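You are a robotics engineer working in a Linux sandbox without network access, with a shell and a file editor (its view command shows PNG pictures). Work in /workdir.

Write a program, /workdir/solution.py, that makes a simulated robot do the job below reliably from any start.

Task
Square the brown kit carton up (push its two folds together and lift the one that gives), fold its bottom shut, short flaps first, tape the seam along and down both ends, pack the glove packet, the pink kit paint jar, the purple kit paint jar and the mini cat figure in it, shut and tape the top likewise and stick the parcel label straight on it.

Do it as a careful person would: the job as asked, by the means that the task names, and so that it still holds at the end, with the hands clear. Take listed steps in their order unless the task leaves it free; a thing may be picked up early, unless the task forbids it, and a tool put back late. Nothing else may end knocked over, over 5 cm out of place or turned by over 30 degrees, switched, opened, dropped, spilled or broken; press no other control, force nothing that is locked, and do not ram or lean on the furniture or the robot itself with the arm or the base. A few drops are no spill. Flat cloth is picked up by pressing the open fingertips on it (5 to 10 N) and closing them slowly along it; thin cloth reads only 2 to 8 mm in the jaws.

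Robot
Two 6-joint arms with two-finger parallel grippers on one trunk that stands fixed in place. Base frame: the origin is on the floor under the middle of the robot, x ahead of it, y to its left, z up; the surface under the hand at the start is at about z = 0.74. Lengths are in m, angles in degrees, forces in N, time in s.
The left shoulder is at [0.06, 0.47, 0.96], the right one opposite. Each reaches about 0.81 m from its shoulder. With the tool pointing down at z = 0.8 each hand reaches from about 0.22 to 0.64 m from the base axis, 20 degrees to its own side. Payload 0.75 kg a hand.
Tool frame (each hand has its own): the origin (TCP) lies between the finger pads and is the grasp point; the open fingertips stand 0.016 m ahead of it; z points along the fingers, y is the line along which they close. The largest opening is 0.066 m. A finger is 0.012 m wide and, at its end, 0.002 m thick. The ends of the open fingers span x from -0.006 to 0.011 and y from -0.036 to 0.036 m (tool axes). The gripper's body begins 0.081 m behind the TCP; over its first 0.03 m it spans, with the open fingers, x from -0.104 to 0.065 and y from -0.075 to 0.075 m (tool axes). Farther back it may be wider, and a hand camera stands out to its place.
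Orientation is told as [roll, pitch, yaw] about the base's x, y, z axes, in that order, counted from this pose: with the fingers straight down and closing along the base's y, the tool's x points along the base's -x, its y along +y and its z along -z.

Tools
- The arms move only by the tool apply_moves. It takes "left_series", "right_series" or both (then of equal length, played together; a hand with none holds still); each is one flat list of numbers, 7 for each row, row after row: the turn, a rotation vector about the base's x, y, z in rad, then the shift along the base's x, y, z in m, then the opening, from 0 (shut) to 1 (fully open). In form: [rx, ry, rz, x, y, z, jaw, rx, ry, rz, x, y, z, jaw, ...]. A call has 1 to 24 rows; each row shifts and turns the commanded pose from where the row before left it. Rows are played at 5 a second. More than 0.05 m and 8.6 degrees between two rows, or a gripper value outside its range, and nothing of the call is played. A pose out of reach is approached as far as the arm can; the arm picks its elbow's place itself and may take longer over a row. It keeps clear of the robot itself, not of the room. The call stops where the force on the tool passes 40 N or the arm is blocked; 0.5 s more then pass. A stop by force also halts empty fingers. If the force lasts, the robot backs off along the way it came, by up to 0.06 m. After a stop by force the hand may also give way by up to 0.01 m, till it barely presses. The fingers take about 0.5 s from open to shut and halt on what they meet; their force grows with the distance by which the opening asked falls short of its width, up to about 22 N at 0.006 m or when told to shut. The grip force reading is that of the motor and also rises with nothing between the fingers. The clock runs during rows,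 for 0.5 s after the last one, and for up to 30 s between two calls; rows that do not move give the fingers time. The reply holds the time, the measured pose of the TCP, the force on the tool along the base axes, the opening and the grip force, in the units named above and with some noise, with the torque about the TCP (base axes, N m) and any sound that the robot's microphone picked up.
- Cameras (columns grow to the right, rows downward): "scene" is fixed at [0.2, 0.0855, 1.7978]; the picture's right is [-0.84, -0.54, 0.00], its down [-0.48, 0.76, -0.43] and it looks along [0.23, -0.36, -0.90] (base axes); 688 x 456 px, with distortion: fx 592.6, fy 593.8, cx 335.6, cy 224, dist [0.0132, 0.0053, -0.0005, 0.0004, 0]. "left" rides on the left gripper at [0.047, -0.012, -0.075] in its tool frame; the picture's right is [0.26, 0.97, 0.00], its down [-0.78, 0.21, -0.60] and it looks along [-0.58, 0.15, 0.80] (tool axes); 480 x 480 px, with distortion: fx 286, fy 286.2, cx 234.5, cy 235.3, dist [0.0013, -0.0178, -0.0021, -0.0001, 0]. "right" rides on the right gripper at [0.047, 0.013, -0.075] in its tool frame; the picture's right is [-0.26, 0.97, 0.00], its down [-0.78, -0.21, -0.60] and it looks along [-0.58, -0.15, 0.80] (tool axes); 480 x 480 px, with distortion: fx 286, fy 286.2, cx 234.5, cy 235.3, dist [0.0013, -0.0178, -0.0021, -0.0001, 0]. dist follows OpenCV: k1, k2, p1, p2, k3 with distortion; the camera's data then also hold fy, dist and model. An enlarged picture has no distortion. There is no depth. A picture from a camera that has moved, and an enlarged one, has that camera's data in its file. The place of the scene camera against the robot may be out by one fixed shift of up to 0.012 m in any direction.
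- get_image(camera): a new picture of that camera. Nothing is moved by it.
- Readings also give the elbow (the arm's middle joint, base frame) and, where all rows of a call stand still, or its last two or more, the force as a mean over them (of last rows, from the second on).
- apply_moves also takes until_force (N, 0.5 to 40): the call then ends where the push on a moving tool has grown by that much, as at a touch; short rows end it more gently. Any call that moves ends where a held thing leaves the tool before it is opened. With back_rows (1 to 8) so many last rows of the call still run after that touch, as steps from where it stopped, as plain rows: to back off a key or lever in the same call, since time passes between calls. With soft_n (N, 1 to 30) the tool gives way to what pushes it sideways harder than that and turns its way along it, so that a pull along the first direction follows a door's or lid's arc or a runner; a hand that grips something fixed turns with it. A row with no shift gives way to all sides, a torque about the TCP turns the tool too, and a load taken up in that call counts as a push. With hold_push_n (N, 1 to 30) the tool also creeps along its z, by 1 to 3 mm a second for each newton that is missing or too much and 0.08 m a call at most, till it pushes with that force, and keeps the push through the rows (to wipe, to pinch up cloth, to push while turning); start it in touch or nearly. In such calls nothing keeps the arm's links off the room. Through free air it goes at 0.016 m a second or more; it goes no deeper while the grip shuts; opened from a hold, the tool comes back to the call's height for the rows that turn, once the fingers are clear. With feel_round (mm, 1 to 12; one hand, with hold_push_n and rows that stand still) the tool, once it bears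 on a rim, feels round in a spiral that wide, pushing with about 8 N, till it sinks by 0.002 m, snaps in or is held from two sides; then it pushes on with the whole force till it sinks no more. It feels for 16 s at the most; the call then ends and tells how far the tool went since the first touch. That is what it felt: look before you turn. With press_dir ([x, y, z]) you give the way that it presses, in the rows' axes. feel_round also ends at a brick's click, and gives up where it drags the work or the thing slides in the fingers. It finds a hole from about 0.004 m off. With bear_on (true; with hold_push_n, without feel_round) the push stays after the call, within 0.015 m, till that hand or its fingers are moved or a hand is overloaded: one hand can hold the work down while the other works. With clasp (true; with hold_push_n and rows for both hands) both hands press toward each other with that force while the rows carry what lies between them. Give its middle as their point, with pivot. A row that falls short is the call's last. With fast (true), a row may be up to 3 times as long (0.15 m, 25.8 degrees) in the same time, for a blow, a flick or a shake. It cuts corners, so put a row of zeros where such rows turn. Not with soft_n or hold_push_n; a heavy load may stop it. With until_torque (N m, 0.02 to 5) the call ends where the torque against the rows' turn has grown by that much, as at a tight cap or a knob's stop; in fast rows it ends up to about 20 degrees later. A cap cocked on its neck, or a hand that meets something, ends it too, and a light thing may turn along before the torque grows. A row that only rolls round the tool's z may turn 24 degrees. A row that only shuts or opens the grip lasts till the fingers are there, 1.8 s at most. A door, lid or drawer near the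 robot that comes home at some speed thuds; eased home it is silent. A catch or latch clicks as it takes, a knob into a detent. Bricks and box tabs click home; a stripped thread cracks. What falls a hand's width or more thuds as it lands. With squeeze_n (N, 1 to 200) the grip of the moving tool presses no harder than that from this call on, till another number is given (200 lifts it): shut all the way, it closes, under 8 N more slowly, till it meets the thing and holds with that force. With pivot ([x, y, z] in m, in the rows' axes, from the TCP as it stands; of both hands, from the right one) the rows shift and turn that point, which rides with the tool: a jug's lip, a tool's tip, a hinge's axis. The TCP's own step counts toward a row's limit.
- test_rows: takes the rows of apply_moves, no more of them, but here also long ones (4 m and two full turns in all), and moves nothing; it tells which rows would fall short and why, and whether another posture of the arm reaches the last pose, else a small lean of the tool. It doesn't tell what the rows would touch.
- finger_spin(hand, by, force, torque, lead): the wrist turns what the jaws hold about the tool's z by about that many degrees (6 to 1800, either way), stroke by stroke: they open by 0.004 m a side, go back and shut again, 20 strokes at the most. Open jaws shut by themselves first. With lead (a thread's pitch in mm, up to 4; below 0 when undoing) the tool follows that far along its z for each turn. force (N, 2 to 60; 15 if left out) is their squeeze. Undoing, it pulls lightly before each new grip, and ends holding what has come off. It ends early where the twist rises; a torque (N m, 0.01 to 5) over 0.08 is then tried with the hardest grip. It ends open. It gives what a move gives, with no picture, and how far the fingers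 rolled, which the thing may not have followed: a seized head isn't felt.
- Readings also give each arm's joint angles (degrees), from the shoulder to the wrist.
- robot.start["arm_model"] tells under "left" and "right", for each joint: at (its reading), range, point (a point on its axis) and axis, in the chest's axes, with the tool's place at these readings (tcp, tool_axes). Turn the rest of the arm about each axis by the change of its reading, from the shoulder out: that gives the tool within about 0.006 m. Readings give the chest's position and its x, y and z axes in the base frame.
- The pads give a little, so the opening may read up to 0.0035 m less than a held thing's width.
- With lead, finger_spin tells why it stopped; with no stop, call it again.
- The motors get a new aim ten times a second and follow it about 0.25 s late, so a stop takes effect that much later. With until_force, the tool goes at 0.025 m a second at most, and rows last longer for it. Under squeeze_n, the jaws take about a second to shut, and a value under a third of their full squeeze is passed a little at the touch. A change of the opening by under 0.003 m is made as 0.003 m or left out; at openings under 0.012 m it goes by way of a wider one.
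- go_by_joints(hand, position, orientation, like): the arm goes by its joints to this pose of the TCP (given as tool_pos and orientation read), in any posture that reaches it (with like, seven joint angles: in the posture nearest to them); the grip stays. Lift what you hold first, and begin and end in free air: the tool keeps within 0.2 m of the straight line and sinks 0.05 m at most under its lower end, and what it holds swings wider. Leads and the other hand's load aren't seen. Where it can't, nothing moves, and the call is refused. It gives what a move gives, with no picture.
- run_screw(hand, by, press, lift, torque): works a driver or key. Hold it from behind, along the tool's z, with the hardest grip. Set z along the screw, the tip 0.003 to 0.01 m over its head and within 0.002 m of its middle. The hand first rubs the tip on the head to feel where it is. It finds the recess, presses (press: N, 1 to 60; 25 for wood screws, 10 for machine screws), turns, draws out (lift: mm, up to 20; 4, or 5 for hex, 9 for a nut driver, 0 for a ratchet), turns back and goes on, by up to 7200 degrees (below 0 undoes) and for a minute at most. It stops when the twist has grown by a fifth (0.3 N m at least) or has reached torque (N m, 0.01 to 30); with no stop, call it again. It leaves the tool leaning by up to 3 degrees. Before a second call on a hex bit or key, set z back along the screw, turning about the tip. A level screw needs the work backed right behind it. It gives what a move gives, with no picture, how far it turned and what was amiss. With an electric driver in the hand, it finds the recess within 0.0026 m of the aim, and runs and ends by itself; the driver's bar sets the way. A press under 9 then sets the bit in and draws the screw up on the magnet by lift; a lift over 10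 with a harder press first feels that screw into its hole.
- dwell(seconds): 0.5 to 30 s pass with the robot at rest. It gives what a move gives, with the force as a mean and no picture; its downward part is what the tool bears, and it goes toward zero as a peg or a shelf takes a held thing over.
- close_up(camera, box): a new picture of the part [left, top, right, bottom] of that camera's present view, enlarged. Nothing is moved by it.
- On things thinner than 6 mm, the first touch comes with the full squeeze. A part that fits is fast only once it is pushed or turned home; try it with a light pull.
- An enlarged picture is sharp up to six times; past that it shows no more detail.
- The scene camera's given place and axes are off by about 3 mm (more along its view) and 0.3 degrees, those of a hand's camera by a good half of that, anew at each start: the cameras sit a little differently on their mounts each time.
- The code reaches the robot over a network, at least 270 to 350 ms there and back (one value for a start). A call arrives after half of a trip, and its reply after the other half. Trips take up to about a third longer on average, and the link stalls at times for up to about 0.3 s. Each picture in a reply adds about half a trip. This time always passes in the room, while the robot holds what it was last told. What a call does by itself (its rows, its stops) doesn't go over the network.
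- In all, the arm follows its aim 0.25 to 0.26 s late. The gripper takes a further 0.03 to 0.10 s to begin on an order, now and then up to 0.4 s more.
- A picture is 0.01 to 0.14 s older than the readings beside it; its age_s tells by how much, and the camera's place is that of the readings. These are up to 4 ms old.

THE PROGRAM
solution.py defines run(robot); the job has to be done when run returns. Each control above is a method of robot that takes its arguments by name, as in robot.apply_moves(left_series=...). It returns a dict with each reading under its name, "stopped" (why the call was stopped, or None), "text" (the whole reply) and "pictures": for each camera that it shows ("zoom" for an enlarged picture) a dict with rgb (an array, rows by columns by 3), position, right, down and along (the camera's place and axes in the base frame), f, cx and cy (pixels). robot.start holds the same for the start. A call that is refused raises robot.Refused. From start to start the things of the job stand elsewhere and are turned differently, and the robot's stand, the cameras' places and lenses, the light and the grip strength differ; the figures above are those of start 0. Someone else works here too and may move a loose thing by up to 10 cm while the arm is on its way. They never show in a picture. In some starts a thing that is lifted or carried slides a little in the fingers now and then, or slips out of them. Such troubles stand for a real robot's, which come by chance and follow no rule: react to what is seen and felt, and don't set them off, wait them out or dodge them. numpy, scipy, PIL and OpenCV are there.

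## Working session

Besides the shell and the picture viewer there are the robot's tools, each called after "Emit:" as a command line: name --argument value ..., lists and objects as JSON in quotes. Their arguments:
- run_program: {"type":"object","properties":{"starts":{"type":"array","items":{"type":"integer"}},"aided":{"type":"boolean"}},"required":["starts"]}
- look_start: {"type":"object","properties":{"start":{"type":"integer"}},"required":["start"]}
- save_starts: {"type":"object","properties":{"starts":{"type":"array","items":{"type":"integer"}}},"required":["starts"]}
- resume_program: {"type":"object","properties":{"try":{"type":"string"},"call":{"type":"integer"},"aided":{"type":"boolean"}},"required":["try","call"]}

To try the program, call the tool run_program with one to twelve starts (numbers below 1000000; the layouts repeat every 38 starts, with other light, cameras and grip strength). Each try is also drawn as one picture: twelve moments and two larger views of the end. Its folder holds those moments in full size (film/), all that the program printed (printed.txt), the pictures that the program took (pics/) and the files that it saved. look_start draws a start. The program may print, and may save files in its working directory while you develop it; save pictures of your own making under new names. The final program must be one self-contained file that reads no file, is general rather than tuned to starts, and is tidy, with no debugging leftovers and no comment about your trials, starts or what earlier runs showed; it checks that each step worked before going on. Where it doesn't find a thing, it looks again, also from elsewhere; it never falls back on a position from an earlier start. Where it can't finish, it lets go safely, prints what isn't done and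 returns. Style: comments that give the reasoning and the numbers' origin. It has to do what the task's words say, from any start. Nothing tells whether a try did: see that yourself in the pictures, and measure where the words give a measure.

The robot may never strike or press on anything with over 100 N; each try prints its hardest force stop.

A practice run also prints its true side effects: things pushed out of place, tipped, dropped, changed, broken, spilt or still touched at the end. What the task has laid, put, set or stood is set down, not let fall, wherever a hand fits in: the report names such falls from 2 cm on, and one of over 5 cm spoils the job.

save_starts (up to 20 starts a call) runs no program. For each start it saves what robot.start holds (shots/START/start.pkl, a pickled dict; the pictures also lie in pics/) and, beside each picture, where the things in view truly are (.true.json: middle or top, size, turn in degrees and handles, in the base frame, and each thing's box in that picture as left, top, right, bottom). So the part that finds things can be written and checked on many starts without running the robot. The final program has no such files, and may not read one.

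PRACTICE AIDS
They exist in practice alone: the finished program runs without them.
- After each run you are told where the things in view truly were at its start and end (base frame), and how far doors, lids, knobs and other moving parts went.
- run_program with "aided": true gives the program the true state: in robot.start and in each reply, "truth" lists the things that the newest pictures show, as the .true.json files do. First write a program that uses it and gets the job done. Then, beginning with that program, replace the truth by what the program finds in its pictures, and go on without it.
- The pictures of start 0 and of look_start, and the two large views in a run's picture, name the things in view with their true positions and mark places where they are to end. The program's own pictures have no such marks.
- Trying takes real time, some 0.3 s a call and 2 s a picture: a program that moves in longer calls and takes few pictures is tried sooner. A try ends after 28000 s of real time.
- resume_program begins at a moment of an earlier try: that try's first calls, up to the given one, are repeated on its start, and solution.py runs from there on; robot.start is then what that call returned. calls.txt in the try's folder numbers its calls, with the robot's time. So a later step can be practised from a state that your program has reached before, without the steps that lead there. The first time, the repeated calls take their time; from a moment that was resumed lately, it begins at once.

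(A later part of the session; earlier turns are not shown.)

```bash
cd /workdir; cat src/h_pack.py src/e_eyes.py
```

```text
# ---------------------------------------------------------------- packing
# The short flaps sweep through both ends of the carton when they are pressed in. Only the flat
# packet may lie there; the jars and the cat stand in a row across the middle. The packet goes
# in tilted by 15 degrees, which keeps the hand's rail off the short flap above it.

FLOOR = -HEIGHT - 0.0005  # in the middle; the short flaps raise it by a board at the ends
# The places are those for a packet at the near end; the row keeps 9 mm away from it.
PLACES = {
    PACKET: [pose((0.046, y, FLOOR + BOARD + 0.0195), rot(Y, -15) @ rot(Z, 90)) for y in (0.012, -0.012)],
    PINK: [pose((-0.009, 0.047, FLOOR + 0.025), rot(Z, yaw)) for yaw in (90, 70, 110)],
    PURPLE: [pose((-0.009, -0.047, FLOOR + 0.025), rot(Z, yaw)) for yaw in (90, 70, 110)],
    CAT: [pose((-0.004, 0, FLOOR + 0.0385))]}
# How far over its middle each is held, and the squeeze in N; the packet is of thin card.
HOLDS = {PACKET: (0.013, 7), PINK: (0.019, 14), PURPLE: (0.019, 14), CAT: (0.0275, 10)}
PARKED = 0.17  # the work on the carton stays to the right of this y


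class Packer(Folder):
    def plan_carry(self, side, name, goals, exact):
        """The tool's poses at both ends and the goal, for the best way to bring a thing to one of
        these goals; None if there is none. Only the packet has to be gripped in one direction."""
        frame, size, boxes = self.places[name], SIZES[name], self.around([name])
        yaws = (0, 180) if name == PACKET or name == CAT and exact else range(0, 360, 10)
        picks = [frame @ pose(R=rot(Z, yaw)) for yaw in yaws]
        puts = [goal @ pose(R=rot(Z, yaw)) for goal in goals for yaw in ((0, 180) if exact else range(0, 360, 30))]
        plans = []
        for lean in (0, 8, -8, 16, -16, 24, -24) + (34, -34, 44, -44, 54, -54, 62, -62) * (not exact):
            hold = tool((HOLDS[name][0] + (1e-4 * abs(lean) if abs(lean) < 50 else -0.004)) * Z, rot(Y, lean) @ -Z, Y)
            rate = lambda frames, rise, width: self.rate(side, [[shifted(K @ hold, rise * Z), K @ hold] for K in frames], boxes, width)
            room, pick = rate(picks, 0.07, OPENING if len(yaws) > 2 else min(size[1] + 0.018, OPENING))
            if room > 0.003:
                room_there, put = rate(puts, 0.1, size[1] + 0.008)
                if room_there > 0.003:
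                    goal = puts[put] @ inv(picks[pick]) @ frame
                    plans.append((min(room, room_there, 0.0095) - 1e-4 * abs(lean), picks[pick] @ hold, puts[put] @ hold, goal))
                    if min(room, room_there) >= 0.0095:
                        break
        return max(plans, key=lambda plan: plan[0])[1:] if plans else None

    def descend(self, side, T, speed=0.08):
        """Goes straight to T from a settled pose, and tells whether nothing was in the way."""
        free = self.move({side: T}, speed=speed) and norm(self.arms[side].lag) < 0.009
        if free:
            self.settle(side, tries=2)
        return free

    def pick(self, side, name, T):
        """Takes a thing with the tool at T, as corrected by a last look, and tells whether it has it."""
        arm, size = self.arms[side], SIZES[name]
        self.travel(side, shifted(T, 0.07 * Z), self.around(), OPENING if size[1] > 0.04 else 0.056)
        self.settle(side)
        correction = self.check_place(side, name)
        if correction is None or arm.joints_for(correction @ T, 0.002) is None or arm.joints_for(shifted(correction @ T, 0.07 * Z), 0.002) is None:
            return False
        T = correction @ T
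        self.move({side: shifted(T, 0.045 * Z)})
        self.settle(side)
        if self.descend(side, T):
            self.grip(side, 0, rest=3, squeeze_n=HOLDS[name][1])
            if abs(arm.width - size[1]) < 0.011 and self.shift(side, 0.07 * Z) and arm.width > 0.02:
                arm.load = at(inv(T) @ self.places.pop(name), box_points(size))
                return True
        self.release(side, OPENING)
        return False

    def rise_clear(self, side):
        """Lifts the load over its neighbours, as the arm sags when it sets out sideways."""
        arm = self.arms[side]
        heights = [(self.room(side, self.around()).clearance(q), rise) for rise in (0, 0.02, 0.04)
                   for q in [arm.joints_for(shifted(arm.goal, rise * Z), 0.002)] if q is not None]
        rise = max(heights, key=lambda height: min(height[0], 0.025) - 0.1 * height[1], default=(0, 0))[1]
        return not rise or self.shift(side, rise * Z)

    def release(self, side, width):
        """The fingers open wide only when they are over the neighbours, before the hand goes up."""
        arm = self.arms[side]
        arm.load = np.zeros((0, 3))
        self.grip(side, min(arm.width + 0.011, width), rest=2)
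        self.shift(side, 0.007 * Z)
        self.grip(side, width)
        self.shift(side, 0.11 * Z if arm.goal[2, 3] < 0.83 else 0.03 * Z)

    def carry(self, side, name, plan, aside=0 * X):
        """Tries to bring a thing to its goal, and tells whether it was set down there. Where
        something is in the way, it tries again that much aside."""
        arm, start, (pick, put, goal) = self.arms[side], self.places[name], plan
        if not self.pick(side, name, pick):
            return False
        above = shifted(put, (0.115 if self.boxed(goal) else 0.06) * Z)
        try:
            held = self.rise_clear(side) and self.travel(side, above, self.around())
        except Trouble:  # it goes back to where it came from
            held, above, put, goal = True, arm.goal, pick, start
        if held:
            for k in range(3):
                self.settle(side)
                held = self.descend(side, shifted(put, k * aside + 0.01 * Z))
                if held or arm.width < 0.02 or k == 2:
                    break
                self.move({side: shifted(above, (k + 1) * aside)}, speed=0.08)
            held = held and self.move({side: shifted(put, k * aside - 0.001 * Z)}, speed=0.03)
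        held = held and arm.width > 0.02
        self.places[name] = standing(*(goal if held else arm.tcp)[:2, 3], TABLE + SIZES[name][2] / 2,
                                     heading(goal[:3, 0]) * (name in (PACKET, CAT)))
        self.release(side, min(max(arm.width, 0.03) + 0.02, OPENING))
        if not held:
            self.find_again(name)
        return held

    def boxed(self, frame):
        return isinstance(self.box, Box) and (np.abs(at(inv(self.box.frame), frame[:3, 3]))[:2] < (LENGTH / 2, WIDTH / 2)).all()

    def plan_parking(self, side, name, reserved=()):
        """A way to a spot that lies on the table and leaves a finger's room round the thing: on the
        left, or for the right hand in the middle, from where the left one takes it on."""
        xs = np.arange(0.28, 0.61, 0.012)
        xs, ys = (xs, np.arange(0.45, PARKED + 0.005, -0.012)) if side == 'left' else (xs[:9:2], np.arange(0.04, -0.09, -0.02))
        others, reach = self.around([name]) + list(reserved), max(SIZES[name][:2]) / 2
        spots = [pose((x, y, TABLE + SIZES[name][2] / 2)) for y in ys for x in xs
                 if min(x - self.front, self.left_edge - y) > reach + 0.014
                 and gap(vec(x, y, TABLE + 0.005)[None], others) > reach + 0.028]
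        return self.plan_carry(side, name, spots[:5], False)

    def clear_table(self, reserved):
        """Parks the things to pack on the left, out of the carton's way and clear of these boxes."""
        def in_way(name):
            return self.places[name][1, 3] < PARKED or gap(at(self.places[name], box_points(SIZES[name])), reserved) < 0.015

        for _ in range(16):
            names = sorted(filter(in_way, HOLDS), key=lambda name: -self.places[name][1, 3])
            plans = ((side, name, self.plan_parking(side, name, reserved)) for side in HANDS for name in (names if side == 'left' else names[::-1]))
            side, name, plan = next((choice for choice in plans if choice[2]), (None,) * 3)
            if not names:
                return
            if plan is None:
                break
            self.carry(side, name, plan)
            if side == 'right' or self.places[name][1, 3] < PARKED:
                self.go_home(side)
        raise Trouble('the table cannot be cleared for the carton')

    def pack(self):
        ends = [self.box.frame @ pose(R=rot(Z, turn)) for turn in (180, 0)]
        for name, places in PLACES.items():
            for _ in range(6):
                # What can't be gripped as it has to go in is first put where it can.
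                plan = (self.plan_carry('left', name, [end @ place for end in ends for place in places], True)
                        or self.plan_parking('left', name))
                if plan is None:
                    raise Trouble(f'the {name} cannot be put in')
                self.carry('left', name, plan, -0.004 * ends[0][:3, 0])
                if self.boxed(self.places[name]):
                    break
            else:
                raise Trouble(f'the {name} does not stay in the fingers')
            ends = [max(ends, key=lambda end: at(inv(end), self.places[name][:3, 3])[0])]
            del self.places[name]

# ---------------------------------------------------------------- finding things

PACKET, PINK, PURPLE, CAT = 'glove packet', 'pink jar', 'purple jar', 'cat figure'
FEEDER, EMPTY, GUN, LEAFLET = 'label feeder', 'empty feeder', 'tape gun', 'leaflet'
SIZES = {PACKET: (0.09, 0.048, 0.026), PINK: (0.048, 0.048, 0.05), PURPLE: (0.048, 0.048, 0.05), CAT: (0.048, 0.031, 0.077),
         FEEDER: (0.12, 0.145, 0.077), EMPTY: (0.12, 0.145, 0.077), GUN: (0.31, 0.13, 0.06), LEAFLET: (0.1, 0.43, 0.29)}
# Where these boxes lie in their things' frames, if not at the origin. The leaflet leans back.
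MIDDLES = {FEEDER: pose((0, 0.014, -0.0375)), EMPTY: pose((0, 0.014, -0.0375)), GUN: pose((-0.035, -0.009, 0)),
           LEAFLET: pose((0.087, 0, 0.125), rot(Y, 15))}
JAR = [(1, ring(0, 0.0158, 0.025)), (-0.8, ring(0.0162, 0.022, 0.025))]
# For each thing: the height of its frame, the turns to try, and its pattern, measured in close-ups.
# The feeder's frame is that of the label, which juts out toward -y. The gun's is its roll's,
# and the leaflet's is in the middle of its foot.
LOOKS = {
    PINK: (0.025, [0], [('pink', *patch) for patch in JAR]),
    PURPLE: (0.025, [0], [('purple', *patch) for patch in JAR]),
    PACKET: (0.013, range(0, 360, 10), [('blue', 0.8, border(-0.045, 0.045, 0, 0.024, 0.013, -0.004, 0.002)),
                                        ('blue', -0.6, border(-0.045, 0.045, -0.024, 0, 0.013, -0.004, 0.002)),
                                        ('light', 0.5, border(-0.045, 0.045, -0.024, 0, 0.013, -0.004, 0.002)),
                                        ('light', -0.5, border(-0.045, 0.045, -0.024, 0, 0.013, 0.004, 0.002))]),
    FEEDER: (0.075, range(0, 360, 6), [('light', 1, border(-0.038, 0.038, -0.057, 0.057, 0, -0.005, 0.0025)),
                                       ('light', -0.7, border(-0.038, 0.038, -0.057, 0.057, 0, 0.005, 0.0025)),
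                                       ('light', -0.3, rectangle(-0.055, 0.055, 0.06, 0.08, 0, 0.005))]),
    EMPTY: (0.075, np.arange(-42, 43, 6), [('dark', weight, border(-0.06, 0.06, -0.0325, 0.0855, z, width))
                                           for weight, z, width in ((0.7, 0, -0.006), (0.3, -0.075, -0.006), (-0.5, 0, 0.006))]),
    GUN: (0.029, range(0, 360, 5), [('red', 0.4, ring(0.026, 0.037, 0.025, 0.003)), ('orange', 0.3, ring(0.039, 0.05, 0.025, 0.003)),
                                    ('red', 0.4, rectangle(-0.185, -0.07, -0.034, -0.015, 0)),
                                    ('red', -0.2, rectangle(-0.185, -0.07, -0.054, -0.036, 0)),
                                    ('red', -0.2, rectangle(-0.185, -0.07, -0.013, 0.005, 0))]),
    LEAFLET: (0, range(-20, 21, 2), [('white', 1, rectangle(0.002, 0.014, -0.21, 0.21, 0.003, 0.006)),
                                     ('white', -1, rectangle(-0.014, -0.002, -0.21, 0.21, 0, 0.006))])}
# The cat is as grey as the table and shows only by its shape, here in mm: head, body, muzzle,
# ears, arms and legs.
CAT_PARTS = np.array([[(0, 1.5, 19), (17.5, 14.7, 12.5)], [(0, 2.5, -9), (13.5, 12.5, 18.5)], [(0, -11, 14), (6, 5, 5)]]
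                     + [[(sign * x, 1.5, z), half] for sign in (-1, 1) for x, z, half in (
                         (12.5, 34, (6, 3, 9)), (18.5, -10.5, (6, 5, 10)), (8, -27, (5, 9, 11.5)))]) / 1000
CAT_RESTS = [np.eye(3), rot(X, -90), rot(X, 90), rot(Y, 90), rot(Y, -90)]  # on its feet, back, face or sides
# The scores from which a match is believed, about midway between true and false ones.
SURE = {PINK: 0.5, PURPLE: 0.5, PACKET: 0.33, FEEDER: 0.4, EMPTY: 0.45, GUN: 0.33, CAT: 0.28, LEAFLET: 0.2}
# Each hand looks from these places (x, y, height) at these spots on the table, with its wrist
# rolled by so much. They differ in all the joints, so that each joint's error shows.
SURVEY = {'left': [((0.27, 0.27, 1.10), (0.42, 0.28), 0), ((0.36, 0.27, 1.09), (0.54, 0.14), 60),
                   ((0.45, 0.17, 1.04), (0.47, -0.12), 60), ((0.42, 0.07, 1.08), (0.52, -0.12), 120),
                   ((0.30, 0.03, 1.02), (0.42, -0.22), -120), ((0.26, 0.12, 1.08), (0.42, -0.04), 0)],
          'right': [((0.30, -0.52, 1.09), (0.47, -0.60), 0), ((0.44, -0.46, 1.06), (0.46, -0.62), 120),
                    ((0.47, -0.42, 1.05), (0.45, -0.20), 60), ((0.42, -0.14, 1.07), (0.52, 0.0), -120),
                    ((0.29, -0.12, 1.05), (0.45, -0.25), 120), ((0.27, -0.33, 1.10), (0.44, -0.22), 0)]}


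def box_points(size):
    x, y, z = np.asarray(size) / 2
    return solid((-z, -x, x, -y, y), (z, -x, x, -y, y), 0.012)


def standing(x, y, z, yaw):
    return pose((x, y, z), rot(Z, yaw))


class Eyes(Body):
    def __init__(self, robot):
        super().__init__(robot)
        self.box = None
        self.places = {}  # the frames of the loose things on the table
        self.confirmed = self.front = self.left_edge = None
        self.overhead = View(robot.start['pictures']['scene'])
        self.overhead_fix = np.eye(4)
        self.mounts = {side: inv(arm.read_pose) @ camera_pose(robot.start['pictures'][side])
                       for side, arm in self.arms.items()}
        self.mount_fix = dict.fromkeys(HANDS, np.eye(4))
        self.homes = {side: self.choose_home(side) for side in HANDS}

    def choose_home(self, side):
        """Where the scene camera looks over an arm, that arm waits turned outward."""
        work = np.array(list(product(np.arange(0.26, 0.6, 0.05), np.arange(-0.28, 0.06, 0.05), (TABLE, 0.98))))
        sight = cKDTree(np.linspace(work, self.overhead.T[:3, 3], 50).reshape(-1, 3))

        def clear(T):
            return min(sight.query(at(T, hand_points(side, OPENING)))[0].min(),
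                       sight.query(link_points(side, ik(side, T)))[0].min() - LINK_RADIUS, 0.025)

        turns = (0, 25, 50, 75, 100) if side == 'left' else (0, -25, -50, -75)
        return max((turned(HOME[side], Z, turn, SHOULDER[side]) for turn in turns), key=clear)

    def things(self, without=()):
        return [(frame @ MIDDLES.get(name, np.eye(4)), SIZES[name]) for name, frame in self.places.items() if name not in without]

    def around(self, without=()):
        """The things on the table and the carton as boxes, less the named things and flaps."""
        return self.things(without) + (self.box.parts(without) if self.box else [])

    def aim_camera(self, side, eye, target, roll):
        """The tool's pose for a look at the target, which is kept above the fingers in the picture."""
        along = unit(np.subtract(target, eye))
        outward = unit((np.asarray(eye) - SHOULDER[side]) * vec(1, 1, 0))
        right = unit(np.cross(rot(along, roll) @ (outward + Z), along))
        axes = rot(right, -16) @ np.column_stack([right, np.cross(along, right), along])
        return pose(eye, axes) @ inv(self.mounts[side])

    def view(self, picture, side=None):
        """A picture with its camera's corrected pose, and with the robot masked out."""
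        view = View(picture)
        if side:
            q = ik(side, view.given @ inv(self.mounts[side]))
            view.side, view.q = side, self.arms[side].q if q is None else q
        self.place_camera(view)
        for arm in self.arms.values():
            if arm.side == side:
                for finger in finger_points(arm.width):
                    view.hide(at(arm.true_pose(view.q), finger), 8)
            else:
                view.hide_balls(at(arm.tcp, hand_points(arm.side, arm.width)[::3]), 0.016)
                view.hide_balls(np.vstack([link_points(arm.side, arm.q + arm.zero), SHOULDER[arm.side] - 0.06 * Z]), 0.055)
        view.balance()
        return view

    def place_camera(self, view):
        side = view.side
        view.T = (self.arms[side].true_pose(view.q) @ self.mounts[side] @ self.mount_fix[side] if side
                  else self.overhead_fix @ view.given)

    def look(self, camera):
        return self.view(self.call('get_image', camera=camera)['pictures'][camera], camera if camera in HANDS else None)

    def look_down(self, middle, radius):
        """An enlarged part of the scene camera's picture."""
        half = self.overhead.K[0, 0] * radius / norm(middle - self.overhead.T[:3, 3]) * vec(1.3, 1)
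        corners = np.clip(self.overhead.pixels(middle) + [-half, half], 0, np.subtract(self.overhead.free.shape[::-1], 1))
        return self.view(self.call('close_up', camera='scene', box=corners.astype(int).ravel().tolist())['pictures']['zoom'])

    def go_home(self, *sides):
        for side in sides:
            if norm(self.arms[side].goal - self.homes[side]) > 0.001:
                self.travel(side, self.homes[side], self.around())
            if self.arms[side].lost:
                self.jump(side, self.arms[side].aim)

    def look_round(self, side, stations):
        """Views from those of these stations that the hand has room for."""
        views = []
        for eye, target, roll in stations:
            T = self.aim_camera(side, eye, (*target, TABLE), roll)
            if self.rate(side, [[T]], self.around(), OPENING)[0] > 0.012:
                self.travel(side, T, self.around(), OPENING)
                views.append(self.look(side))
        self.go_home(side)
        return views

    def look_everywhere(self):
        views = [self.look('scene'), self.look_down(vec(0.45, -0.23, TABLE), 0.25), self.look_down(vec(0.45, 0.17, 0.77), 0.22)]
        return views + [view for side in HANDS for view in self.look_round(side, SURVEY[side])]

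    def find_edges(self, views):
        """The table's front and left edges: where the plan of it gets darker along its whole length."""
        light, points = plan(views, 'light', TABLE), grid(TABLE)
        xs, ys = points[:, 0, 0], points[0, :, 1]
        rise = np.median((np.roll(light, -1, 0) - np.roll(light, 1, 0))[:, (ys > -0.7) & (ys < 0.3)], 1)
        fall = np.median((np.roll(light, 1, 1) - np.roll(light, -1, 1))[(xs > 0.35) & (xs < 0.7)], 0)
        self.front = xs[np.argmax(rise * (xs > 0.16) * (xs < 0.33))]
        fall[-1] = 0.05  # where no edge shows, the table goes on beyond the plan
        self.left_edge = ys[np.argmax(fall * (ys > 0.3))]

    def match(self, name, views, near=vec(0.45, 0, 0), radius=1.0, decoys=(), rests=CAT_RESTS[:1]):
        """The score and the frame of a thing's best match within that distance from a point."""
        points = grid(TABLE + 0.03)
        away = lambda point: np.linalg.norm((points - point)[..., :2], axis=-1)
        x, y = points[..., 0], points[..., 1]
        allowed = (away(near) < radius) & (x > self.front + 0.02) & (y < self.left_edge - 0.015)
        allowed &= x > 0.58 if name == LEAFLET else x < 0.7
        for decoy in decoys:
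            allowed &= away(decoy) > 0.03
        if name != CAT:
            height, yaws, pattern = LOOKS[name]
            if name == EMPTY:  # it looks alike from all four sides
                yaws = yaws + heading(self.places[name][:3, 0])
            score = lambda T: likeness(views, pattern, T)[0]
            frame = refine(score, search(views, pattern, TABLE + height, yaws, allowed), 3 * (len(yaws) > 1))
            return score(frame), frame
        # Drawing the cat is slow, so it is only tried where something grey stands up from the table.
        for T, size in self.around([CAT]):
            allowed &= (np.abs(at(inv(T), points)) - np.divide(size, 2))[..., :2].max(-1) > 0.008
        matches = [(0, pose(near))]
        for R in rests:
            parts = np.stack([CAT_PARTS[:, 0] @ R.T, np.abs(CAT_PARTS[:, 1] @ R.T)], 1)
            half = np.abs(R[2]) @ SIZES[CAT] / 2
            relief = (np.prod([plan(views, 'relief', TABLE + k * half) for k in (0.8, 1.17, 1.55)], 0) ** (1 / 3) + 1e-6) * allowed
            peaks = np.argwhere((relief == ndimage.maximum_filter(relief, 9)) & allowed)
            spots = [(points[i, j], relief[i, j] / relief.max()) for i, j in peaks] if radius > 0.03 else [(near, 1)]
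            for spot, share in sorted(spots, key=lambda spot: -spot[1])[:4]:
                score, frame = match_figure(views, parts, vec(*spot[:2], TABLE + half), range(0, 360, 15), 0.02)
                matches.append((score * (1 + share) / 2, frame @ pose(R=R)))
        return max(matches, key=lambda match: match[0])

    def survey(self):
        """Finds everything, and with it the errors of the arms and cameras."""
        for side in HANDS + HANDS:  # one hand may be in the other's way at first
            if norm(self.arms[side].goal[:3, 3] - self.homes[side][:3, 3]) > 0.001:
                self.jump(side, ik(side, self.homes[side]))
        for _ in range(3):
            views = self.look_everywhere()
            # Only the scene camera is well placed as yet, so its wide picture counts four times.
            flat = search(views[:1] * 3 + views, FLAT, TABLE, range(-150, -29, 5), grid(0)[..., 0] < 0.66)
            if self.calibrate(views[1:], flat):
                break
        else:
            raise Trouble('the flat carton is not to be seen')
        self.place_camera(views[0])
        self.find_edges(views)
        for name in (LEAFLET, FEEDER, GUN, PINK, PURPLE, PACKET, CAT):
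            score, self.places[name] = self.match(name, views)
            if score < SURE[name]:
                self.find_again(name)

    def look_closer(self, name, near):
        side = min(HANDS, key=lambda side: norm(near - SHOULDER[side]))
        back = unit((SHOULDER[side] - near) * vec(1, 1, 0))
        far = max(0.07, norm(near - SHOULDER[side]) - 0.58)
        eyes = [(near + out * rot(Z, aside) @ back, aside) for out in (far, far + 0.09) for aside in (-45, 45)]
        views = [self.look_down(near, 0.15)] + self.look_round(side, [((*eye[:2], 1.05), near[:2], roll) for eye, roll in eyes])
        return self.match(name, views, near, 0.14, rests=CAT_RESTS)

    def find_again(self, name):
        """Looks for a thing from several sides near its last place, and then all over the table."""
        self.go_home(*HANDS)
        matches, views = [self.look_closer(name, self.places[name][:3, 3])], []
        while matches[-1][0] < SURE[name] and len(matches) < 4:
            views = views or self.look_everywhere()
            guess = self.match(name, views, decoys=[frame[:3, 3] for _, frame in matches], rests=CAT_RESTS[:2])[1]
            matches.append(self.look_closer(name, guess[:3, 3]))
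        score, self.places[name] = max(matches, key=lambda match: match[0])
        if score < 0.6 * SURE[name]:
            raise Trouble(f'the {name} is not to be seen')

    def check_place(self, side, name):
        """Looks at a thing from the hand just over it, or else from the scene camera. Gives the move
        from its supposed place to its true one, or None if the way to it has to be planned anew."""
        old = self.places[name]
        view, radius = (self.look(side), 0.02) if side else (self.look_down(old[:3, 3], 0.17), 0.11)
        score, frame = self.match(name, [view], old[:3, 3], radius)
        if score >= SURE[name]:
            self.places[name] = slid(old, (*(frame - old)[:2, 3], wrap(heading(frame[:3, 0]) - heading(old[:3, 0]), 180)))
        elif old is not self.confirmed:
            self.find_again(name)
            if norm((self.places[name] - old)[:2, 3]) < 0.01:  # it is there, but shows badly from above
                self.confirmed = self.places[name]
            return None
        return self.places[name] @ inv(old) if norm((self.places[name] - old)[:2, 3]) < 0.025 else None

    def calibrate(self, views, first):
        """Fits the errors of the arms and cameras, so that all views agree on the flat carton's
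        edges. The spreads are those that the robot's description gives, in degrees and mm."""
        arm_spread = [0.7, 0.4, 0.4, 2.5, 1.5, 2.5] + [3] * 3 + [0.15] * 3 + [1.5] * 3 + [0.2] * 3
        spread = vec(30, 30, 10, *[8] * 3, *[0.3] * 3, *arm_spread * 2)
        edges, self.box = flat_edges(), Tube(first)

        def adopt(p):
            self.box.frame = slid(first, p[:3] * (0.001, 0.001, 1))
            self.overhead_fix = nudge(p[3:9], self.overhead.given[:3, 3])
            for (side, arm), (zero, base, mount) in zip(self.arms.items(), p[9:].reshape(2, 3, 6)):
                arm.zero, arm.base, self.mount_fix[side] = zero, nudge(base, SHOULDER[side]), nudge(mount)
            for view in views:
                self.place_camera(view)

        def misses(p):
            adopt(p)
            points = at(self.box.frame, edges[:, 0])
            return [((view.pixels(points[found]) - pixels[found]) * normals[found]).sum(1)
                    for view, (found, pixels, normals) in zip(views, steps)]

        def costs(p):
            # Edges that were mistaken for others weigh little; neighbours share their errors.
            miss, scale = np.concatenate(misses(p)), reach / 5
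            return np.r_[np.sign(miss) * scale * np.sqrt(np.log1p((miss / scale) ** 2)) / 2, p / spread]

        p = np.zeros(len(spread))
        images = [tint(view, 'brown') * np.exp(np.minimum(view.colours[..., 0], 0)) for view in views]
        for reach in (40, 25, 12, 5, 3):
            adopt(p)
            steps = [find_steps(view, image, at(self.box.frame, edges), reach, 0.15) for view, image in zip(views, images)]
            p = least_squares(costs, p, x_scale=spread, max_nfev=6).x
        good = [(view.side, (np.abs(miss) < 1).sum()) for view, miss in zip(views, misses(p))]
        return all(sum(count for other, count in good if other == side) > 100 for side in HANDS)
```

```bash
cd /workdir; cat src/j_open.py; cat src/c_vision.py
```

```text
# ---------------------------------------------------------------- squaring the carton up
# Pushed from both folds the flat carton only tilts, so its lower layer is held down. The long flap
# below juts out 3.5 mm beyond the short one above, and the left fingertip presses on that ledge.
# The right hand pushes the other fold toward the first and lifts it. The creases spring back by
# over 50 degrees, so it goes on to where they end, at 135 degrees.

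LEDGE = vec(0.12, -FLAT_HALF + 0.0015, BOARD)
SWING = (8, 16, 25, 35, 46, 58, 72, 86, 100, 112, 122, 130, 138)
FLAT_POINTS = np.vstack([border(0, FLAT_LENGTH, -FLAT_HALF, FLAT_HALF, 0.01, -0.001, 0.012), rectangle(0, FLAT_LENGTH, -0.1, 0.1, 0.01, 0.06)])
FLAT_MIDDLE = vec(FLAT_LENGTH / 2, 0, 0)
FLAT_SPOTS = {'left': vec(0.02, -0.105, 0.008), 'right': vec(0.2, 0, FLAT_TOP)}
# The space that the flaps sweep, from 65 mm up and less the 8 mm that a hand is asked to keep.
SWEPT = pose((0.13, 0, 0.115)), (0.48, 2 * FLAT_HALF - 0.016, 0.1)
# The hand goes 25 mm lower than it is checked at, so the arms' platform is taken that much higher.
PLATFORM = shifted(FURNITURE[1][0], 0.025 * Z), FURNITURE[1][1]


class Opener(Taper):
    feeder_was = gun_was = None

    def on_ledge(self, frame, lean, aside, sign, out=0.0, rise=0.0):
        """The left tool, leaning away from the upper layer, with its leading corner on the ledge."""
        way = rot(Z, -aside)
        corner = LEDGE + vec(0, -out, rise) + way @ vec(0.005 * np.sign(aside), 0.002 * cos(lean), 0.002 * sin(lean))
        return frame @ fingers(corner, way @ Y * sin(lean) - Z * cos(lean), sign * Z)

    def under_wall(self, tube, lean, aside, sign, angle, radius=0.125, along=-0.07, rise=0.0):
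        """The open right tool with its lower fingertip under the wall at the fold that gives. It is
        nearly in line with the ledge, so that its push doesn't turn the carton."""
        z = tube.frame[:3, :3] @ rot(Z, aside) @ (-X * sin(lean) - Z * cos(lean))
        T = fingers(tube.on_wall(angle, radius, along) + rise * Z, z, sign * Z)
        return shifted(T, sign * T[:3, 1] * (OPENING / 2 + 0.002))

    def plan_opening(self, tube):
        """The room left by the best way for both hands, and the ways."""
        boxes, frame = self.things(), tube.frame
        pins = list(product((44, 40), (20, 0, 30, 40), (1, -1)))
        paths = [[self.on_ledge(frame, *way, out, 0.016) for out in (0, 0.024)] for way in pins]
        room, pin = self.rate('left', paths, boxes + [(frame @ SWEPT[0], SWEPT[1]), PLATFORM], enough=0.015)
        lifts = list(product((44, 36), (0, 15, -15), (1, -1)))
        paths = [[self.under_wall(tube, *way, angle) for angle in (138, 90, 45)] + [self.under_wall(tube, *way, 0, 0.172, -0.1, 0.02)]
                 for way in lifts]
        more, lift = self.rate('right', paths, boxes + [PLATFORM], OPENING, enough=0.015) if room > 0 else (-1, None)
        # Close to its shoulder the right arm is too stiff to feel for the table.
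        more = min(more, (norm((at(frame, (FLAT_LENGTH + 0.025, -0.1, 0)) - SHOULDER['right'])[:2]) - 0.2) / 3)
        return (min(room, more), pins[pin], lifts[lift]) if more > 0 else (-1, None, None)

    def swing_room(self, frame):
        """The room for the carton to swing over, and for the right fingertip on the table."""
        swept = np.vstack([FLAT_POINTS] + [np.linspace((-k, -FLAT_HALF, k), (-k, FLAT_HALF, k), 14) for k in (0.04, 0.075, 0.11)])
        return min(gap(at(frame, swept), self.things()) + 0.002, at(frame, (FLAT_LENGTH + 0.022, -0.1, 0))[0] - self.front)

    def opening_room(self, frame):
        return min(self.plan_opening(Tube(frame))[0], self.swing_room(frame), 0.012)

    def opening_place(self):
        """The place with the most room for all that, and among equals the one with the least turn."""
        def worth(room, enough):  # the last 5 mm count most
            return min(room - enough, 0) + 6 * min(room - 0.005, 0)

        places, now = [], heading(self.box.frame[:3, 0])
        for x, y, yaw in product(np.arange(0.29, 0.385, 0.008), np.arange(-0.19, -0.07, 0.015), (now, *range(-115, -69, 6))):
            frame = standing(x, y, TABLE, yaw) @ pose(-LEDGE * vec(1, 1, 0))
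            effort = 1e-4 * abs(yaw - now) + 0.002 * (yaw != now) + 0.04 * abs(y + 0.12)
            places.append((worth(self.swing_room(frame), 0.025) - effort, frame))
        best = (-0.15, self.box.frame)
        for score, frame in sorted(places, key=lambda place: -place[0]):
            if score > best[0]:
                best = max(best, (score + 2 * worth(self.plan_opening(Tube(frame))[0], 0.015), frame), key=lambda place: place[0])
        return best[1]

    def plan_room(self):
        """How far the feeder has to go to the left and the gun to the right for the carton to open."""
        places, best = self.places, (-2, None)
        for effort, (feeder, gun) in enumerate(((0, 0), (0.035, 0), (0, 0.1), (0.035, 0.1), (0.07, 0), (0.1, 0), (0.1, 0.1))):
            if best[0] < 0.007 - 0.0005 * effort:
                self.places = {LEAFLET: places[LEAFLET], FEEDER: places[FEEDER] @ pose(-feeder * X), GUN: shifted(places[GUN], -gun * Y)}
                best = max(best, (min(self.opening_room(self.opening_place()), 0.007) - 0.0005 * effort, (feeder, gun)))
        self.places = places
        return best[1]

    def push_feeder(self, goal, within):
        """Pushes the feeder along its x till it is level with the goal. The open fingers meet it
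        at two points, 4 cm over the table, so that it neither turns nor tips."""
        for _ in range(4):
            frame = self.places[FEEDER]
            far = at(inv(frame), goal[:3, 3])[0]
            if abs(far) < within:
                return
            side, way = 'right' if far < 0 else 'left', np.sign(far) * X

            def path(lean, aside, sign):
                z = rot(Z, aside) @ way * sin(lean) - Z * cos(lean)
                T = fingers(vec(0, 0.0265, -0.035) - way * (SIZES[FEEDER][0] / 2 + 0.004), z, sign * np.cross(z, way))
                return [frame @ shifted(T, along * way + rise * Z) for along, rise in ((-0.025, 0.06), (-0.025, 0), (abs(far), 0))]

            options = product((25, 35, 45), (0, 25, -25, 50, -50), (1, -1))
            above, first, last = path(*self.best(side, path, options, self.around([FEEDER]), OPENING))
            self.travel(side, above, self.around(), OPENING)
            if self.check_place(None, FEEDER) is not None:
                self.settle(side)
                self.move({side: first}, speed=0.08)
                # The stretched arm yields by 35 mm under the 5 N that it takes.
                self.trace({side: [between(first, last, min(k / 8, 1)) for k in range(1, 12)]}, 0.045, 0.03)
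                self.places[FEEDER] = frame @ pose(way * ((self.arms[side].tcp - first)[:3, 3] @ frame[:3, :3] @ way - 0.025))
                self.move({side: [between(first, last, 0.2), between(above, last, 0.2)]}, speed=0.06)
            self.go_home(side)
            self.check_place(None, FEEDER)
        raise Trouble('the label feeder cannot be pushed aside')

    def make_room(self):
        feeder, gun = self.plan_room()
        self.feeder_was = self.places[FEEDER]
        swept = self.feeder_was @ pose(-feeder / 2 * X) @ MIDDLES[FEEDER], np.add(SIZES[FEEDER], feeder * X)
        self.clear_table([swept] if feeder else [])
        self.push_feeder(self.feeder_was @ pose(-feeder * X), 0.01)
        if gun:
            self.park_gun()

    def park_gun(self):
        if self.gun_was is None and self.places[GUN][1, 3] > -0.58:
            self.gun_was = self.places[GUN]
            self.move_gun(shifted(self.gun_was, -0.1 * Y))

    def put_back(self):
        """What was moved aside has to end within 5 cm of its place."""
        self.push_feeder(self.feeder_was, 0.04)
        if self.gun_was is not None:
            self.move_gun(self.gun_was)

    def bring_flat(self, goal):
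        """One hand can only shift the flat carton. It is turned by both, at a place where the
        left one reaches it."""
        start, things = self.box.frame, self.things()
        unturned = shifted(start, at(goal, FLAT_MIDDLE) - at(start, FLAT_MIDDLE))

        def merit(turning):
            stations = [start, *turning, goal]
            points = np.vstack([at(between(A, B, k / 5), FLAT_POINTS) for A, B in zip(stations, stations[1:]) for k in range(1, 6)])
            reach = max(norm((at(K, FLAT_SPOTS['left']) - SHOULDER['left'])[:2]) for K in turning)
            room = min(gap(points, things), points[:, 0].min() - self.front + 0.08, 0.02)  # it may overhang a little
            way = sum(norm((B - A)[:3, 3]) + 0.2 * (A is not B) for A, B in zip(stations, stations[1:]))
            return room - 3 * max(reach - LEFT_REACH - 0.005, 0) - 0.01 * way

        def pull(goal):
            self.slide({'right': FLAT_SPOTS['right']}, goal, rise)

        rise, self.box.angle = WIDTH * sin(self.box.angle - 2), 2  # the fingers press it flat again
        if abs(wrap(heading(goal[:3, 0]) - heading(start[:3, 0]))) < 1:
            return pull(goal)
        offsets = [vec(x, y, 0) for x, y in product(np.arange(-0.15, 0.151, 0.025), repeat=2)]
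        first, second = max(((A, B) for offset in offsets for A in (start, shifted(unturned, offset))
                             for B in (goal, shifted(goal, offset))), key=merit)
        if first is not start:
            return pull(first)
        self.slide(FLAT_SPOTS, second, rise)

    def feel_table(self, side, T, width):
        """By how much higher than at T the fingertip meets the table; it ends 8 mm above it."""
        self.travel(side, shifted(T, 0.035 * Z), self.around(), width)
        self.move({side: shifted(T, 0.006 * Z)})
        self.settle(side)
        error = self.lower([side], 4, 0.035) - T[2, 3]
        self.move({side: shifted(T, (error + 0.008) * Z)})
        return error

    def pin_ledge(self, way, height):
        """Comes in at that height over the lower flap till the upper one stops it, and presses down
        there. Gives how far over the ledge the fingertip then stands: it is 3.5 mm lower on the
        table and 7.5 mm higher on the upper flap."""
        frame = self.box.frame
        error = self.feel_table('left', self.on_ledge(frame, *way, 0.024, -BOARD), 0)
        place = lambda out, rise: self.on_ledge(frame, *way, out, rise + error)
        self.trace({'left': [place(out, height) for out in (0.02, 0.017, 0.014, 0.011, 0.008, 0.005, 0.001, -0.004, -0.008)]}, 0.012)
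        self.shift('left', -Z * (height + 0.017), speed=0.03)
        _, pushed, miss = (self.left.tcp - place(0, 0))[:3, 3] @ frame[:3, :3]
        self.box.frame = frame @ pose(max(pushed - 0.003, 0) * Y)
        # It takes about 8 N to keep the carton from sliding away from the other hand.
        self.shift('left', -Z * np.clip(0.021 - self.left.lag[2], 0, 0.012), speed=0.03)
        return miss

    def lift_fold(self, way, error):
        """The fingertip doesn't fit under the fold at first and only takes it by its edge, from
        which it would slip later on. So it lifts twice, the second time from farther beneath."""
        place = lambda angle, radius, along, rise=0.0: self.under_wall(self.box, *way, angle, radius, along, rise + error)
        self.trace({'right': [place(0, radius, -0.1, 0.003) for radius in (0.172, 0.167, 0.162)]}, 0.012)
        extra = (self.right.goal - place(0, 0.162, -0.1, 0.003))[:3, 3]
        path = [place(0, 0.142, -0.1, 0.003)] + [place(angle, 0.139, -0.1) for angle in (4, 10, 20, 32, 45)]
        if not self.move({'right': [shifted(T, extra) for T in path]}, speed=0.04, rest=12):
            return
        self.move({'right': [place(angle, 0.15, -0.1) for angle in (32, 20, 8)] + [place(6, 0.16, -0.07)]}, speed=0.06)
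        self.trace({'right': [place(angle, 0.125, -0.07) for angle in SWING]}, most=0.008)
        self.call('dwell', seconds=4)
        self.box.angle = 88
        self.move({'right': [place(angle, 0.125, -0.07) for angle in (122, 105, 88, 72, 60)]}, speed=0.07)

    def square_up(self):
        height, goal, slides = 0.0025, None, 0

        def step():
            nonlocal height, goal, slides
            room = self.opening_room(self.box.frame)
            if room < 0.012:
                goal = self.opening_place() if goal is None else goal
                # The longer it takes to get the carton there, the less room will do.
                if room < max(self.opening_room(goal) - 0.002 - 0.001 * slides, 0.001):
                    slides += 1
                    return self.bring_flat(goal)
            _, pin, lift = self.plan_opening(self.box)
            error = self.feel_table('right', self.under_wall(self.box, *lift, 0, 0.175, -0.1), OPENING)
            miss = self.pin_ledge(pin, height)
            if -0.002 < miss < 0.003:
                self.lift_fold(lift, error)
            else:
                height = np.clip(height - 0.0015 * np.sign(miss), -0.001, 0.006)
            self.back_off('right')
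            self.back_off('left', by=0.06)

        self.insist(step, lambda: self.box.angle > 70, 'the carton does not open', 18)

    def stand_up(self, goal):
        """Takes the upper bottom flap and stands the carton on its top flaps. The hand holds on."""
        tube, self.box = self.box, self.box.as_box()
        centre = pose(-HEIGHT / 2 * Z)
        raised = [pose((*K[:2, 3], 0.93), K[:3, :3]) for K in (self.box.frame @ centre, goal @ centre)]
        stations = [between(*raised, k / 4) @ inv(centre) for k in range(5)] + [shifted(goal, 0.012 * Z)]
        try:
            self.pinch('right', 'left', stations, (-24, -30))
        except Trouble:
            self.box = tube
            raise
        self.drag(['right'], stations)
        self.lower(['right'])
        self.box.frame = shifted(goal, self.right.lag * (1, 1, 0))


# ---------------------------------------------------------------- cameras


def nudge(p, about=np.zeros(3)):
    """A small correction: a shift p[:3] in mm and a turn p[3:] in degrees about a point."""
    R = spin(p[3:])
    return pose(p[:3] / 1000 + about - R @ about, R)


def camera_pose(picture):
    axes = np.column_stack([picture[name] for name in ('right', 'down', 'along')])
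    return pose(picture['position'], Rotation.from_matrix(axes).as_matrix())


class View:
    """A picture freed of distortion, with the camera's pose as the robot gave it."""

    def __init__(self, picture):
        f = picture['f']
        self.K = np.array([[f, 0, picture['cx']], [0, picture.get('fy', f), picture['cy']], [0, 0, 1]])
        rgb = np.asarray(picture['rgb'], np.float32)
        if picture.get('dist') is not None:
            rgb = cv2.undistort(rgb, self.K, np.array(picture['dist'], float))
        self.rgb = rgb
        self.given = self.T = camera_pose(picture)
        self.side = self.q = None  # the hand that carries the camera, and its arm's joint angles
        self.free = np.ones(rgb.shape[:2], np.float32)  # 0 where the robot hides the room
        self.colours = self.light = self.scale = None
        self.tints = {}

    def pixels(self, points, T=None):
        local = at(inv(self.T if T is None else T), points)
        return (local[..., :2] / np.maximum(local[..., 2:], 0.005)) * np.diag(self.K)[:2] + self.K[:2, 2]

    def rays(self, pixels):
        xy = (np.asarray(pixels, float) - self.K[:2, 2]) / np.diag(self.K)[:2]
        return np.concatenate([xy, np.ones(xy.shape[:-1] + (1,))], -1) @ self.T[:3, :3].T

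    def on_level(self, pixels, z):
        rays = self.rays(pixels)
        return self.T[:3, 3] + rays * ((z - self.T[2, 3]) / rays[..., 2:])

    def hide(self, points, margin=6):
        """Marks the convex hull of these points as hidden."""
        hull = cv2.convexHull(np.clip(self.pixels(points), -3000, 3000).astype(np.int32))
        cv2.fillConvexPoly(self.free, hull, 0)
        cv2.polylines(self.free, [hull], True, 0, 2 * margin)

    def hide_balls(self, points, radius):
        depths = at(inv(self.T), points)[:, 2]
        for pixel, depth in zip(np.clip(self.pixels(points), -3000, 3000).astype(int).tolist(), depths):
            if depth > radius + 0.01:
                cv2.circle(self.free, pixel, int(self.K[0, 0] * radius / depth) + 1, 0, -1)

    def look_up(self, image, points):
        """The image's values at these points, and how well each is seen, from 0 to 1."""
        pixels = self.pixels(points)
        return sample(image, pixels), sample(self.free, pixels)

    def balance(self):
        """Gives the colours as logarithms, relative to the grey table: brightness, red against
        green and blue against green. That takes out each camera's exposure and colour cast."""
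        logs = np.log(cv2.GaussianBlur(self.rgb, (0, 0), 0.7) + 6) @ np.float32([[1 / 3, 1, 0], [1 / 3, -1, -1], [1 / 3, 0, 1]])
        values, seen = self.look_up(logs, grid(TABLE)[24:-24:2, :-48:2])
        values = values[seen > 0.99] if (seen > 0.99).sum() > 50 else logs.reshape(-1, 3)
        grey = values[(np.abs(values[:, 1] - 0.02) < 0.16) & (np.abs(values[:, 2] + 0.06) < 0.16) & (values[:, 0] > 3.9)]
        self.colours = logs - np.median(grey if len(grey) > 20 else values, 0)
        self.light = self.colours[..., 0].copy()
        self.scale = self.K[0, 0] / max(self.T[2, 3] - TABLE, 0.15) / 1.2  # pixels to a metre, roughly


def grid(z):
    """Points 4 mm apart on a level over the table, as far as the hands reach."""
    x, y = np.meshgrid(np.arange(0.152, 0.82, 0.004), np.arange(-0.84, 0.58, 0.004), indexing='ij')
    return np.stack([x, y, np.full_like(x, z)], -1)


def sample(image, pixels):
    """The image's values at pixels given as a table; 0 beyond its border."""
    pixels = np.asarray(pixels, np.float32)
    return cv2.remap(image, pixels[..., 0], pixels[..., 1], cv2.INTER_LINEAR)


def finger_points(width):
    """The corners of each finger in the tool's frame: a thin triangle, 12 mm wide at its end."""
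    return [np.array([[x, sign * (width / 2 + y), z] for z, xs, ys in ((0.016, (-0.006, 0.008), (0, 0.003)),
                                                                       (-0.06, (-0.024, 0.024), (0, 0.022)))
                      for x in xs for y in ys]) for sign in (-1, 1)]


def edge_points(edges, step=0.008):
    """Points along edges (from, to), each with a second point that gives the edge's direction."""
    rows = []
    for a, b in edges:
        a, b = np.asarray(a, float), np.asarray(b, float)
        count = max(2, int(norm(b - a) / step))
        rows += [(p, p + 0.002 * unit(b - a)) for p in a + np.outer((np.arange(count) + 0.5) / count, b - a)]
    return np.array(rows)


def find_steps(view, image, points, reach, least):
    """Looks across each edge, within reach pixels, for where the image falls most steeply.

    Seen from the camera, an edge runs with its bright side on the left. Gives which points had
    such a step, the pixels where it lies and the edges' normals in the picture."""
    here, ahead = view.pixels(points[:, 0]), view.pixels(points[:, 1])
    along = (ahead - here) / np.maximum(np.linalg.norm(ahead - here, axis=1, keepdims=True), 1e-9)
    normal = np.column_stack([-along[:, 1], along[:, 0]])
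    offsets = np.arange(-reach - 2, reach + 2.1, 0.5)
    line = here[:, None] + offsets[None, :, None] * normal[:, None]
    profile = np.mean([sample(image, line + k * along[:, None]) for k in (-1.5, 0, 1.5)], 0)
    profile = ndimage.gaussian_filter1d(profile, 1.5, axis=1)
    free = ndimage.minimum_filter1d(sample(view.free, line), 9, axis=1)[:, 3:-3] > 0.99
    fall = np.where(free, profile[:, :-6] - profile[:, 6:], 0)
    best = np.argmax(fall[:, 1:-1] * (1 - 0.3 * (offsets[4:-4] / reach) ** 2), axis=1) + 1
    a, b, c = (fall[np.arange(len(best)), best + k] for k in (-1, 0, 1))
    found = (b > least) & (b >= a) & (b >= c) & (a > 0) & (c > 0) & free[:, free.shape[1] // 2]
    offset = offsets[3:-3][best] + 0.25 * (a - c) / np.minimum(a - 2 * b + c, -1e-9)
    return found, here + offset[:, None] * normal, normal


# Hue (the angle of blue against red, both taken against green), its tolerance, and the
# strength from which it counts in full; measured on the things themselves.
HUES = {'brown': (-55, 22, 0.27), 'pink': (28, 14, 0.35), 'purple': (61, 14, 0.35), 'blue': (145, 22, 0.45),
        'red': (-3, 12, 0.6), 'orange': (-56, 18, 0.75)}


def tint(view, name):
    """How much each pixel is of that colour, from 0 to 1."""
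    if name not in view.tints:
        light, red, blue = np.moveaxis(view.colours, -1, 0)
        strength = np.hypot(red, blue)
        if name in ('light', 'white'):
            image = np.clip(0.6 + light if name == 'light' else light / 0.25, 0, 1) * np.clip(2 - strength / 0.2, 0, 1)
        elif name == 'dark':
            image = np.clip((-0.2 - light) / 0.5, 0, 1)
        elif name == 'relief':  # grey with shading, as opposed to the even table
            slope = np.hypot(*np.gradient(cv2.GaussianBlur(light, (0, 0), view.scale / 2000))) * view.scale / 1000
            image = cv2.GaussianBlur(np.clip(slope / 0.03 - 0.3, 0, 1) * (strength < 0.16) * view.free, (0, 0), view.scale / 200)
        else:
            hue, tolerance, full = HUES[name]
            off = wrap(np.degrees(np.arctan2(blue, red)) - hue) / tolerance
            image = np.clip((strength / full - 0.2) / 0.8, 0, 1) * np.exp(-off ** 4) * np.clip((light + 1.6) / 0.5, 0, 1)
        view.tints[name] = image.astype(np.float32)
    return view.tints[name]


# A pattern is a list of level patches: (colour, weight, points in the thing's frame).


def rectangle(x0, x1, y0, y1, z, step=0.003):
    xs, ys = (a + (b - a) * (np.arange(n) + 0.5) / n
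              for a, b, n in ((a, b, int((b - a) / step) + 1) for a, b in ((x0, x1), (y0, y1))))
    return np.array([(x, y, z) for x in xs for y in ys])


def border(x0, x1, y0, y1, z, width, step=0.003):
    """A band round a rectangle, or within its edge if the width is negative."""
    grow, shrink = max(width, 0), max(-width, 0)
    a0, a1, b0, b1 = x0 - grow, x1 + grow, y0 - grow, y1 + grow
    x0, x1, y0, y1 = x0 + shrink, x1 - shrink, y0 + shrink, y1 - shrink
    return np.vstack([rectangle(*part, z, step) for part in
                      ((a0, x0, b0, b1), (x1, a1, b0, b1), (x0, x1, b0, y0), (x0, x1, y1, b1))])


def ring(inner, outer, z, step=0.0015):
    points = rectangle(-outer, outer, -outer, outer, z, step)
    radius = np.hypot(points[:, 0], points[:, 1])
    return points[(radius >= inner) & (radius < outer)]


def likeness(views, pattern, T):
    """How well the pictures show the pattern at T, up to about 1, and what share of it they see."""
    total, least = 0, 1
    for colour, weight, points in pattern:
        looks = np.array([view.look_up(tint(view, colour), at(T, points)[None]) for view in views])[:, :, 0]
        seen = looks[:, 1].sum(0)
        total += weight * (looks[:, 0] * looks[:, 1]).sum() / (seen.sum() + 0.02 * len(points))
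        least = min(least, np.minimum(seen, 1).mean())
    return total, least


def climb(score, steps, rounds=5):
    """The best offsets near 0 for a score, by trying steps that are halved in each round."""
    p, best = np.zeros(len(steps)), score(np.zeros(len(steps)))
    for step in np.outer(0.5 ** np.arange(rounds), steps):
        for _ in range(8):
            before = best
            for change in np.vstack([np.diag(step), -np.diag(step)]):
                trial = score(p + change)
                if trial > best:
                    p, best = p + change, trial
            if best == before:
                break
    return p


def slid(T, p):
    """T moved on the table by p[:2] and turned about its own upright axis by p[2]."""
    return pose(T[:3, 3] + vec(p[0], p[1], 0), rot(Z, p[2]) @ T[:3, :3])


def refine(score, T, turn, rounds=5):
    return slid(T, climb(lambda p: score(slid(T, p)), (0.004, 0.004, turn), rounds))


def plan(views, colour, z):
    """That colour's share at each point of the grid, over all the views that see the point."""
    points = grid(z)
    looks = np.array([view.look_up(tint(view, colour), points) for view in views])
    return ((looks[:, 0] * looks[:, 1]).sum(0) / (looks[:, 1].sum(0) + 0.3)).astype(np.float32)


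def search(views, pattern, height, yaws, allowed):
    """The pose, among the allowed points of the grid, at which the pattern shows best. Paint
    splashes and prints fall apart here, since the views agree only at a patch's true height."""
    plans = [plan(views, colour, height + points[0, 2]) for colour, _, points in pattern]
    best = -np.inf, None
    for yaw in yaws:
        score = 0
        for shares, (_, weight, points) in zip(plans, pattern):
            cells = np.round((points @ rot(Z, yaw).T)[:, :2] / 0.004).astype(int)
            half = np.abs(cells).max()
            kernel = np.zeros((2 * half + 1,) * 2, np.float32)
            np.add.at(kernel, tuple((cells + half).T), weight / len(points))
            score = score + cv2.filter2D(shares, -1, kernel, borderType=cv2.BORDER_CONSTANT)
        score = np.where(allowed, score, -9)
        if score.max() > best[0]:
            best = score.max(), pose(grid(height).reshape(-1, 3)[score.argmax()], rot(Z, yaw))
    return best[1]


def draw_figure(balls, points, sight):
    """A white figure made of ellipsoids (middle, half axes), as seen along lines through these
    points: its brightness against the table under light from above, and where it is."""
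    local, way = (points[..., None, :] - balls[:, 0]) / balls[:, 1], sight / balls[:, 1]
    a, b, c = (way ** 2).sum(1), (local * way).sum(-1), (local ** 2).sum(-1) - 1
    root = b * b - a * c
    near = np.where(root > 0, (np.sqrt(np.abs(root)) - b) / a, -9)
    first = near.argmax(-1)
    hit = points + near.max(-1)[..., None] * sight
    normal = (hit - balls[first, 0]) / balls[first, 1] ** 2
    low, high = (balls[:, 0] - balls[:, 1]).min(0), (balls[:, 0] + balls[:, 1]).max(0)
    ground = points + sight * ((low[2] - points[..., 2:]) / sight[2])
    shadow = np.exp(-((ground[..., :2] / np.maximum((high - low)[:2] / 2, 0.025)) ** 2).sum(-1))
    inside = near.max(-1) > -9
    light = 0.2 * normal[..., 2] / np.linalg.norm(normal, axis=-1) + 6 * hit[..., 2] - 0.2  # fitted to close-ups
    return np.where(inside, light, -0.6 * shadow).astype(np.float32), inside


def detail(image):
    return cv2.GaussianBlur(image, (0, 0), 0.7) - cv2.GaussianBlur(image, (0, 0), 2.5)


def match_figure(views, balls, middle, yaws, span=0.016):
    """The pose near that middle at which a drawing of the figure correlates best with the views."""
    step, half = 0.00125, 40
    reach = half + int(span / step)
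    x, y = np.mgrid[-reach:reach + 1, -reach:reach + 1] * step
    level = np.stack([x, y, 0 * x], -1)
    core = level[reach - half:reach + half + 1, reach - half:reach + half + 1]
    scores, total = np.zeros((len(yaws), *np.subtract(x.shape, 2 * half))), 0.15
    for view in views:
        sight = view.T[:3, 3] - middle
        light, free = view.look_up(view.light, middle + level)
        if unit(sight)[2] < 0.6 or free[reach - 24:reach + 25, reach - 24:reach + 25].mean() < 0.8:
            continue
        weight = min(view.K[0, 0] / norm(sight) / 1000, 1.5) ** 2
        total += weight
        light = detail(light)
        for k, yaw in enumerate(yaws):
            drawing, inside = draw_figure(balls, core @ rot(Z, yaw), unit(sight) @ rot(Z, yaw))
            drawing = detail(drawing)
            mask = cv2.dilate(inside.astype(np.float32), np.ones((3, 3)), iterations=4)
            add = lambda image, kernel: cv2.matchTemplate(image * free, kernel * mask, cv2.TM_CCORR)
            floor = 0.0003 * mask.sum()  # the pictures' grain
            scores[k] += weight * add(light, drawing) / np.sqrt((add(light ** 2, 1) + floor) * (add(1, drawing ** 2) + floor))
    k, i, j = np.unravel_index(scores.argmax(), scores.shape)
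    return scores.max() / total, pose(middle + level[i + half, j + half], rot(Z, yaws[k]))
```

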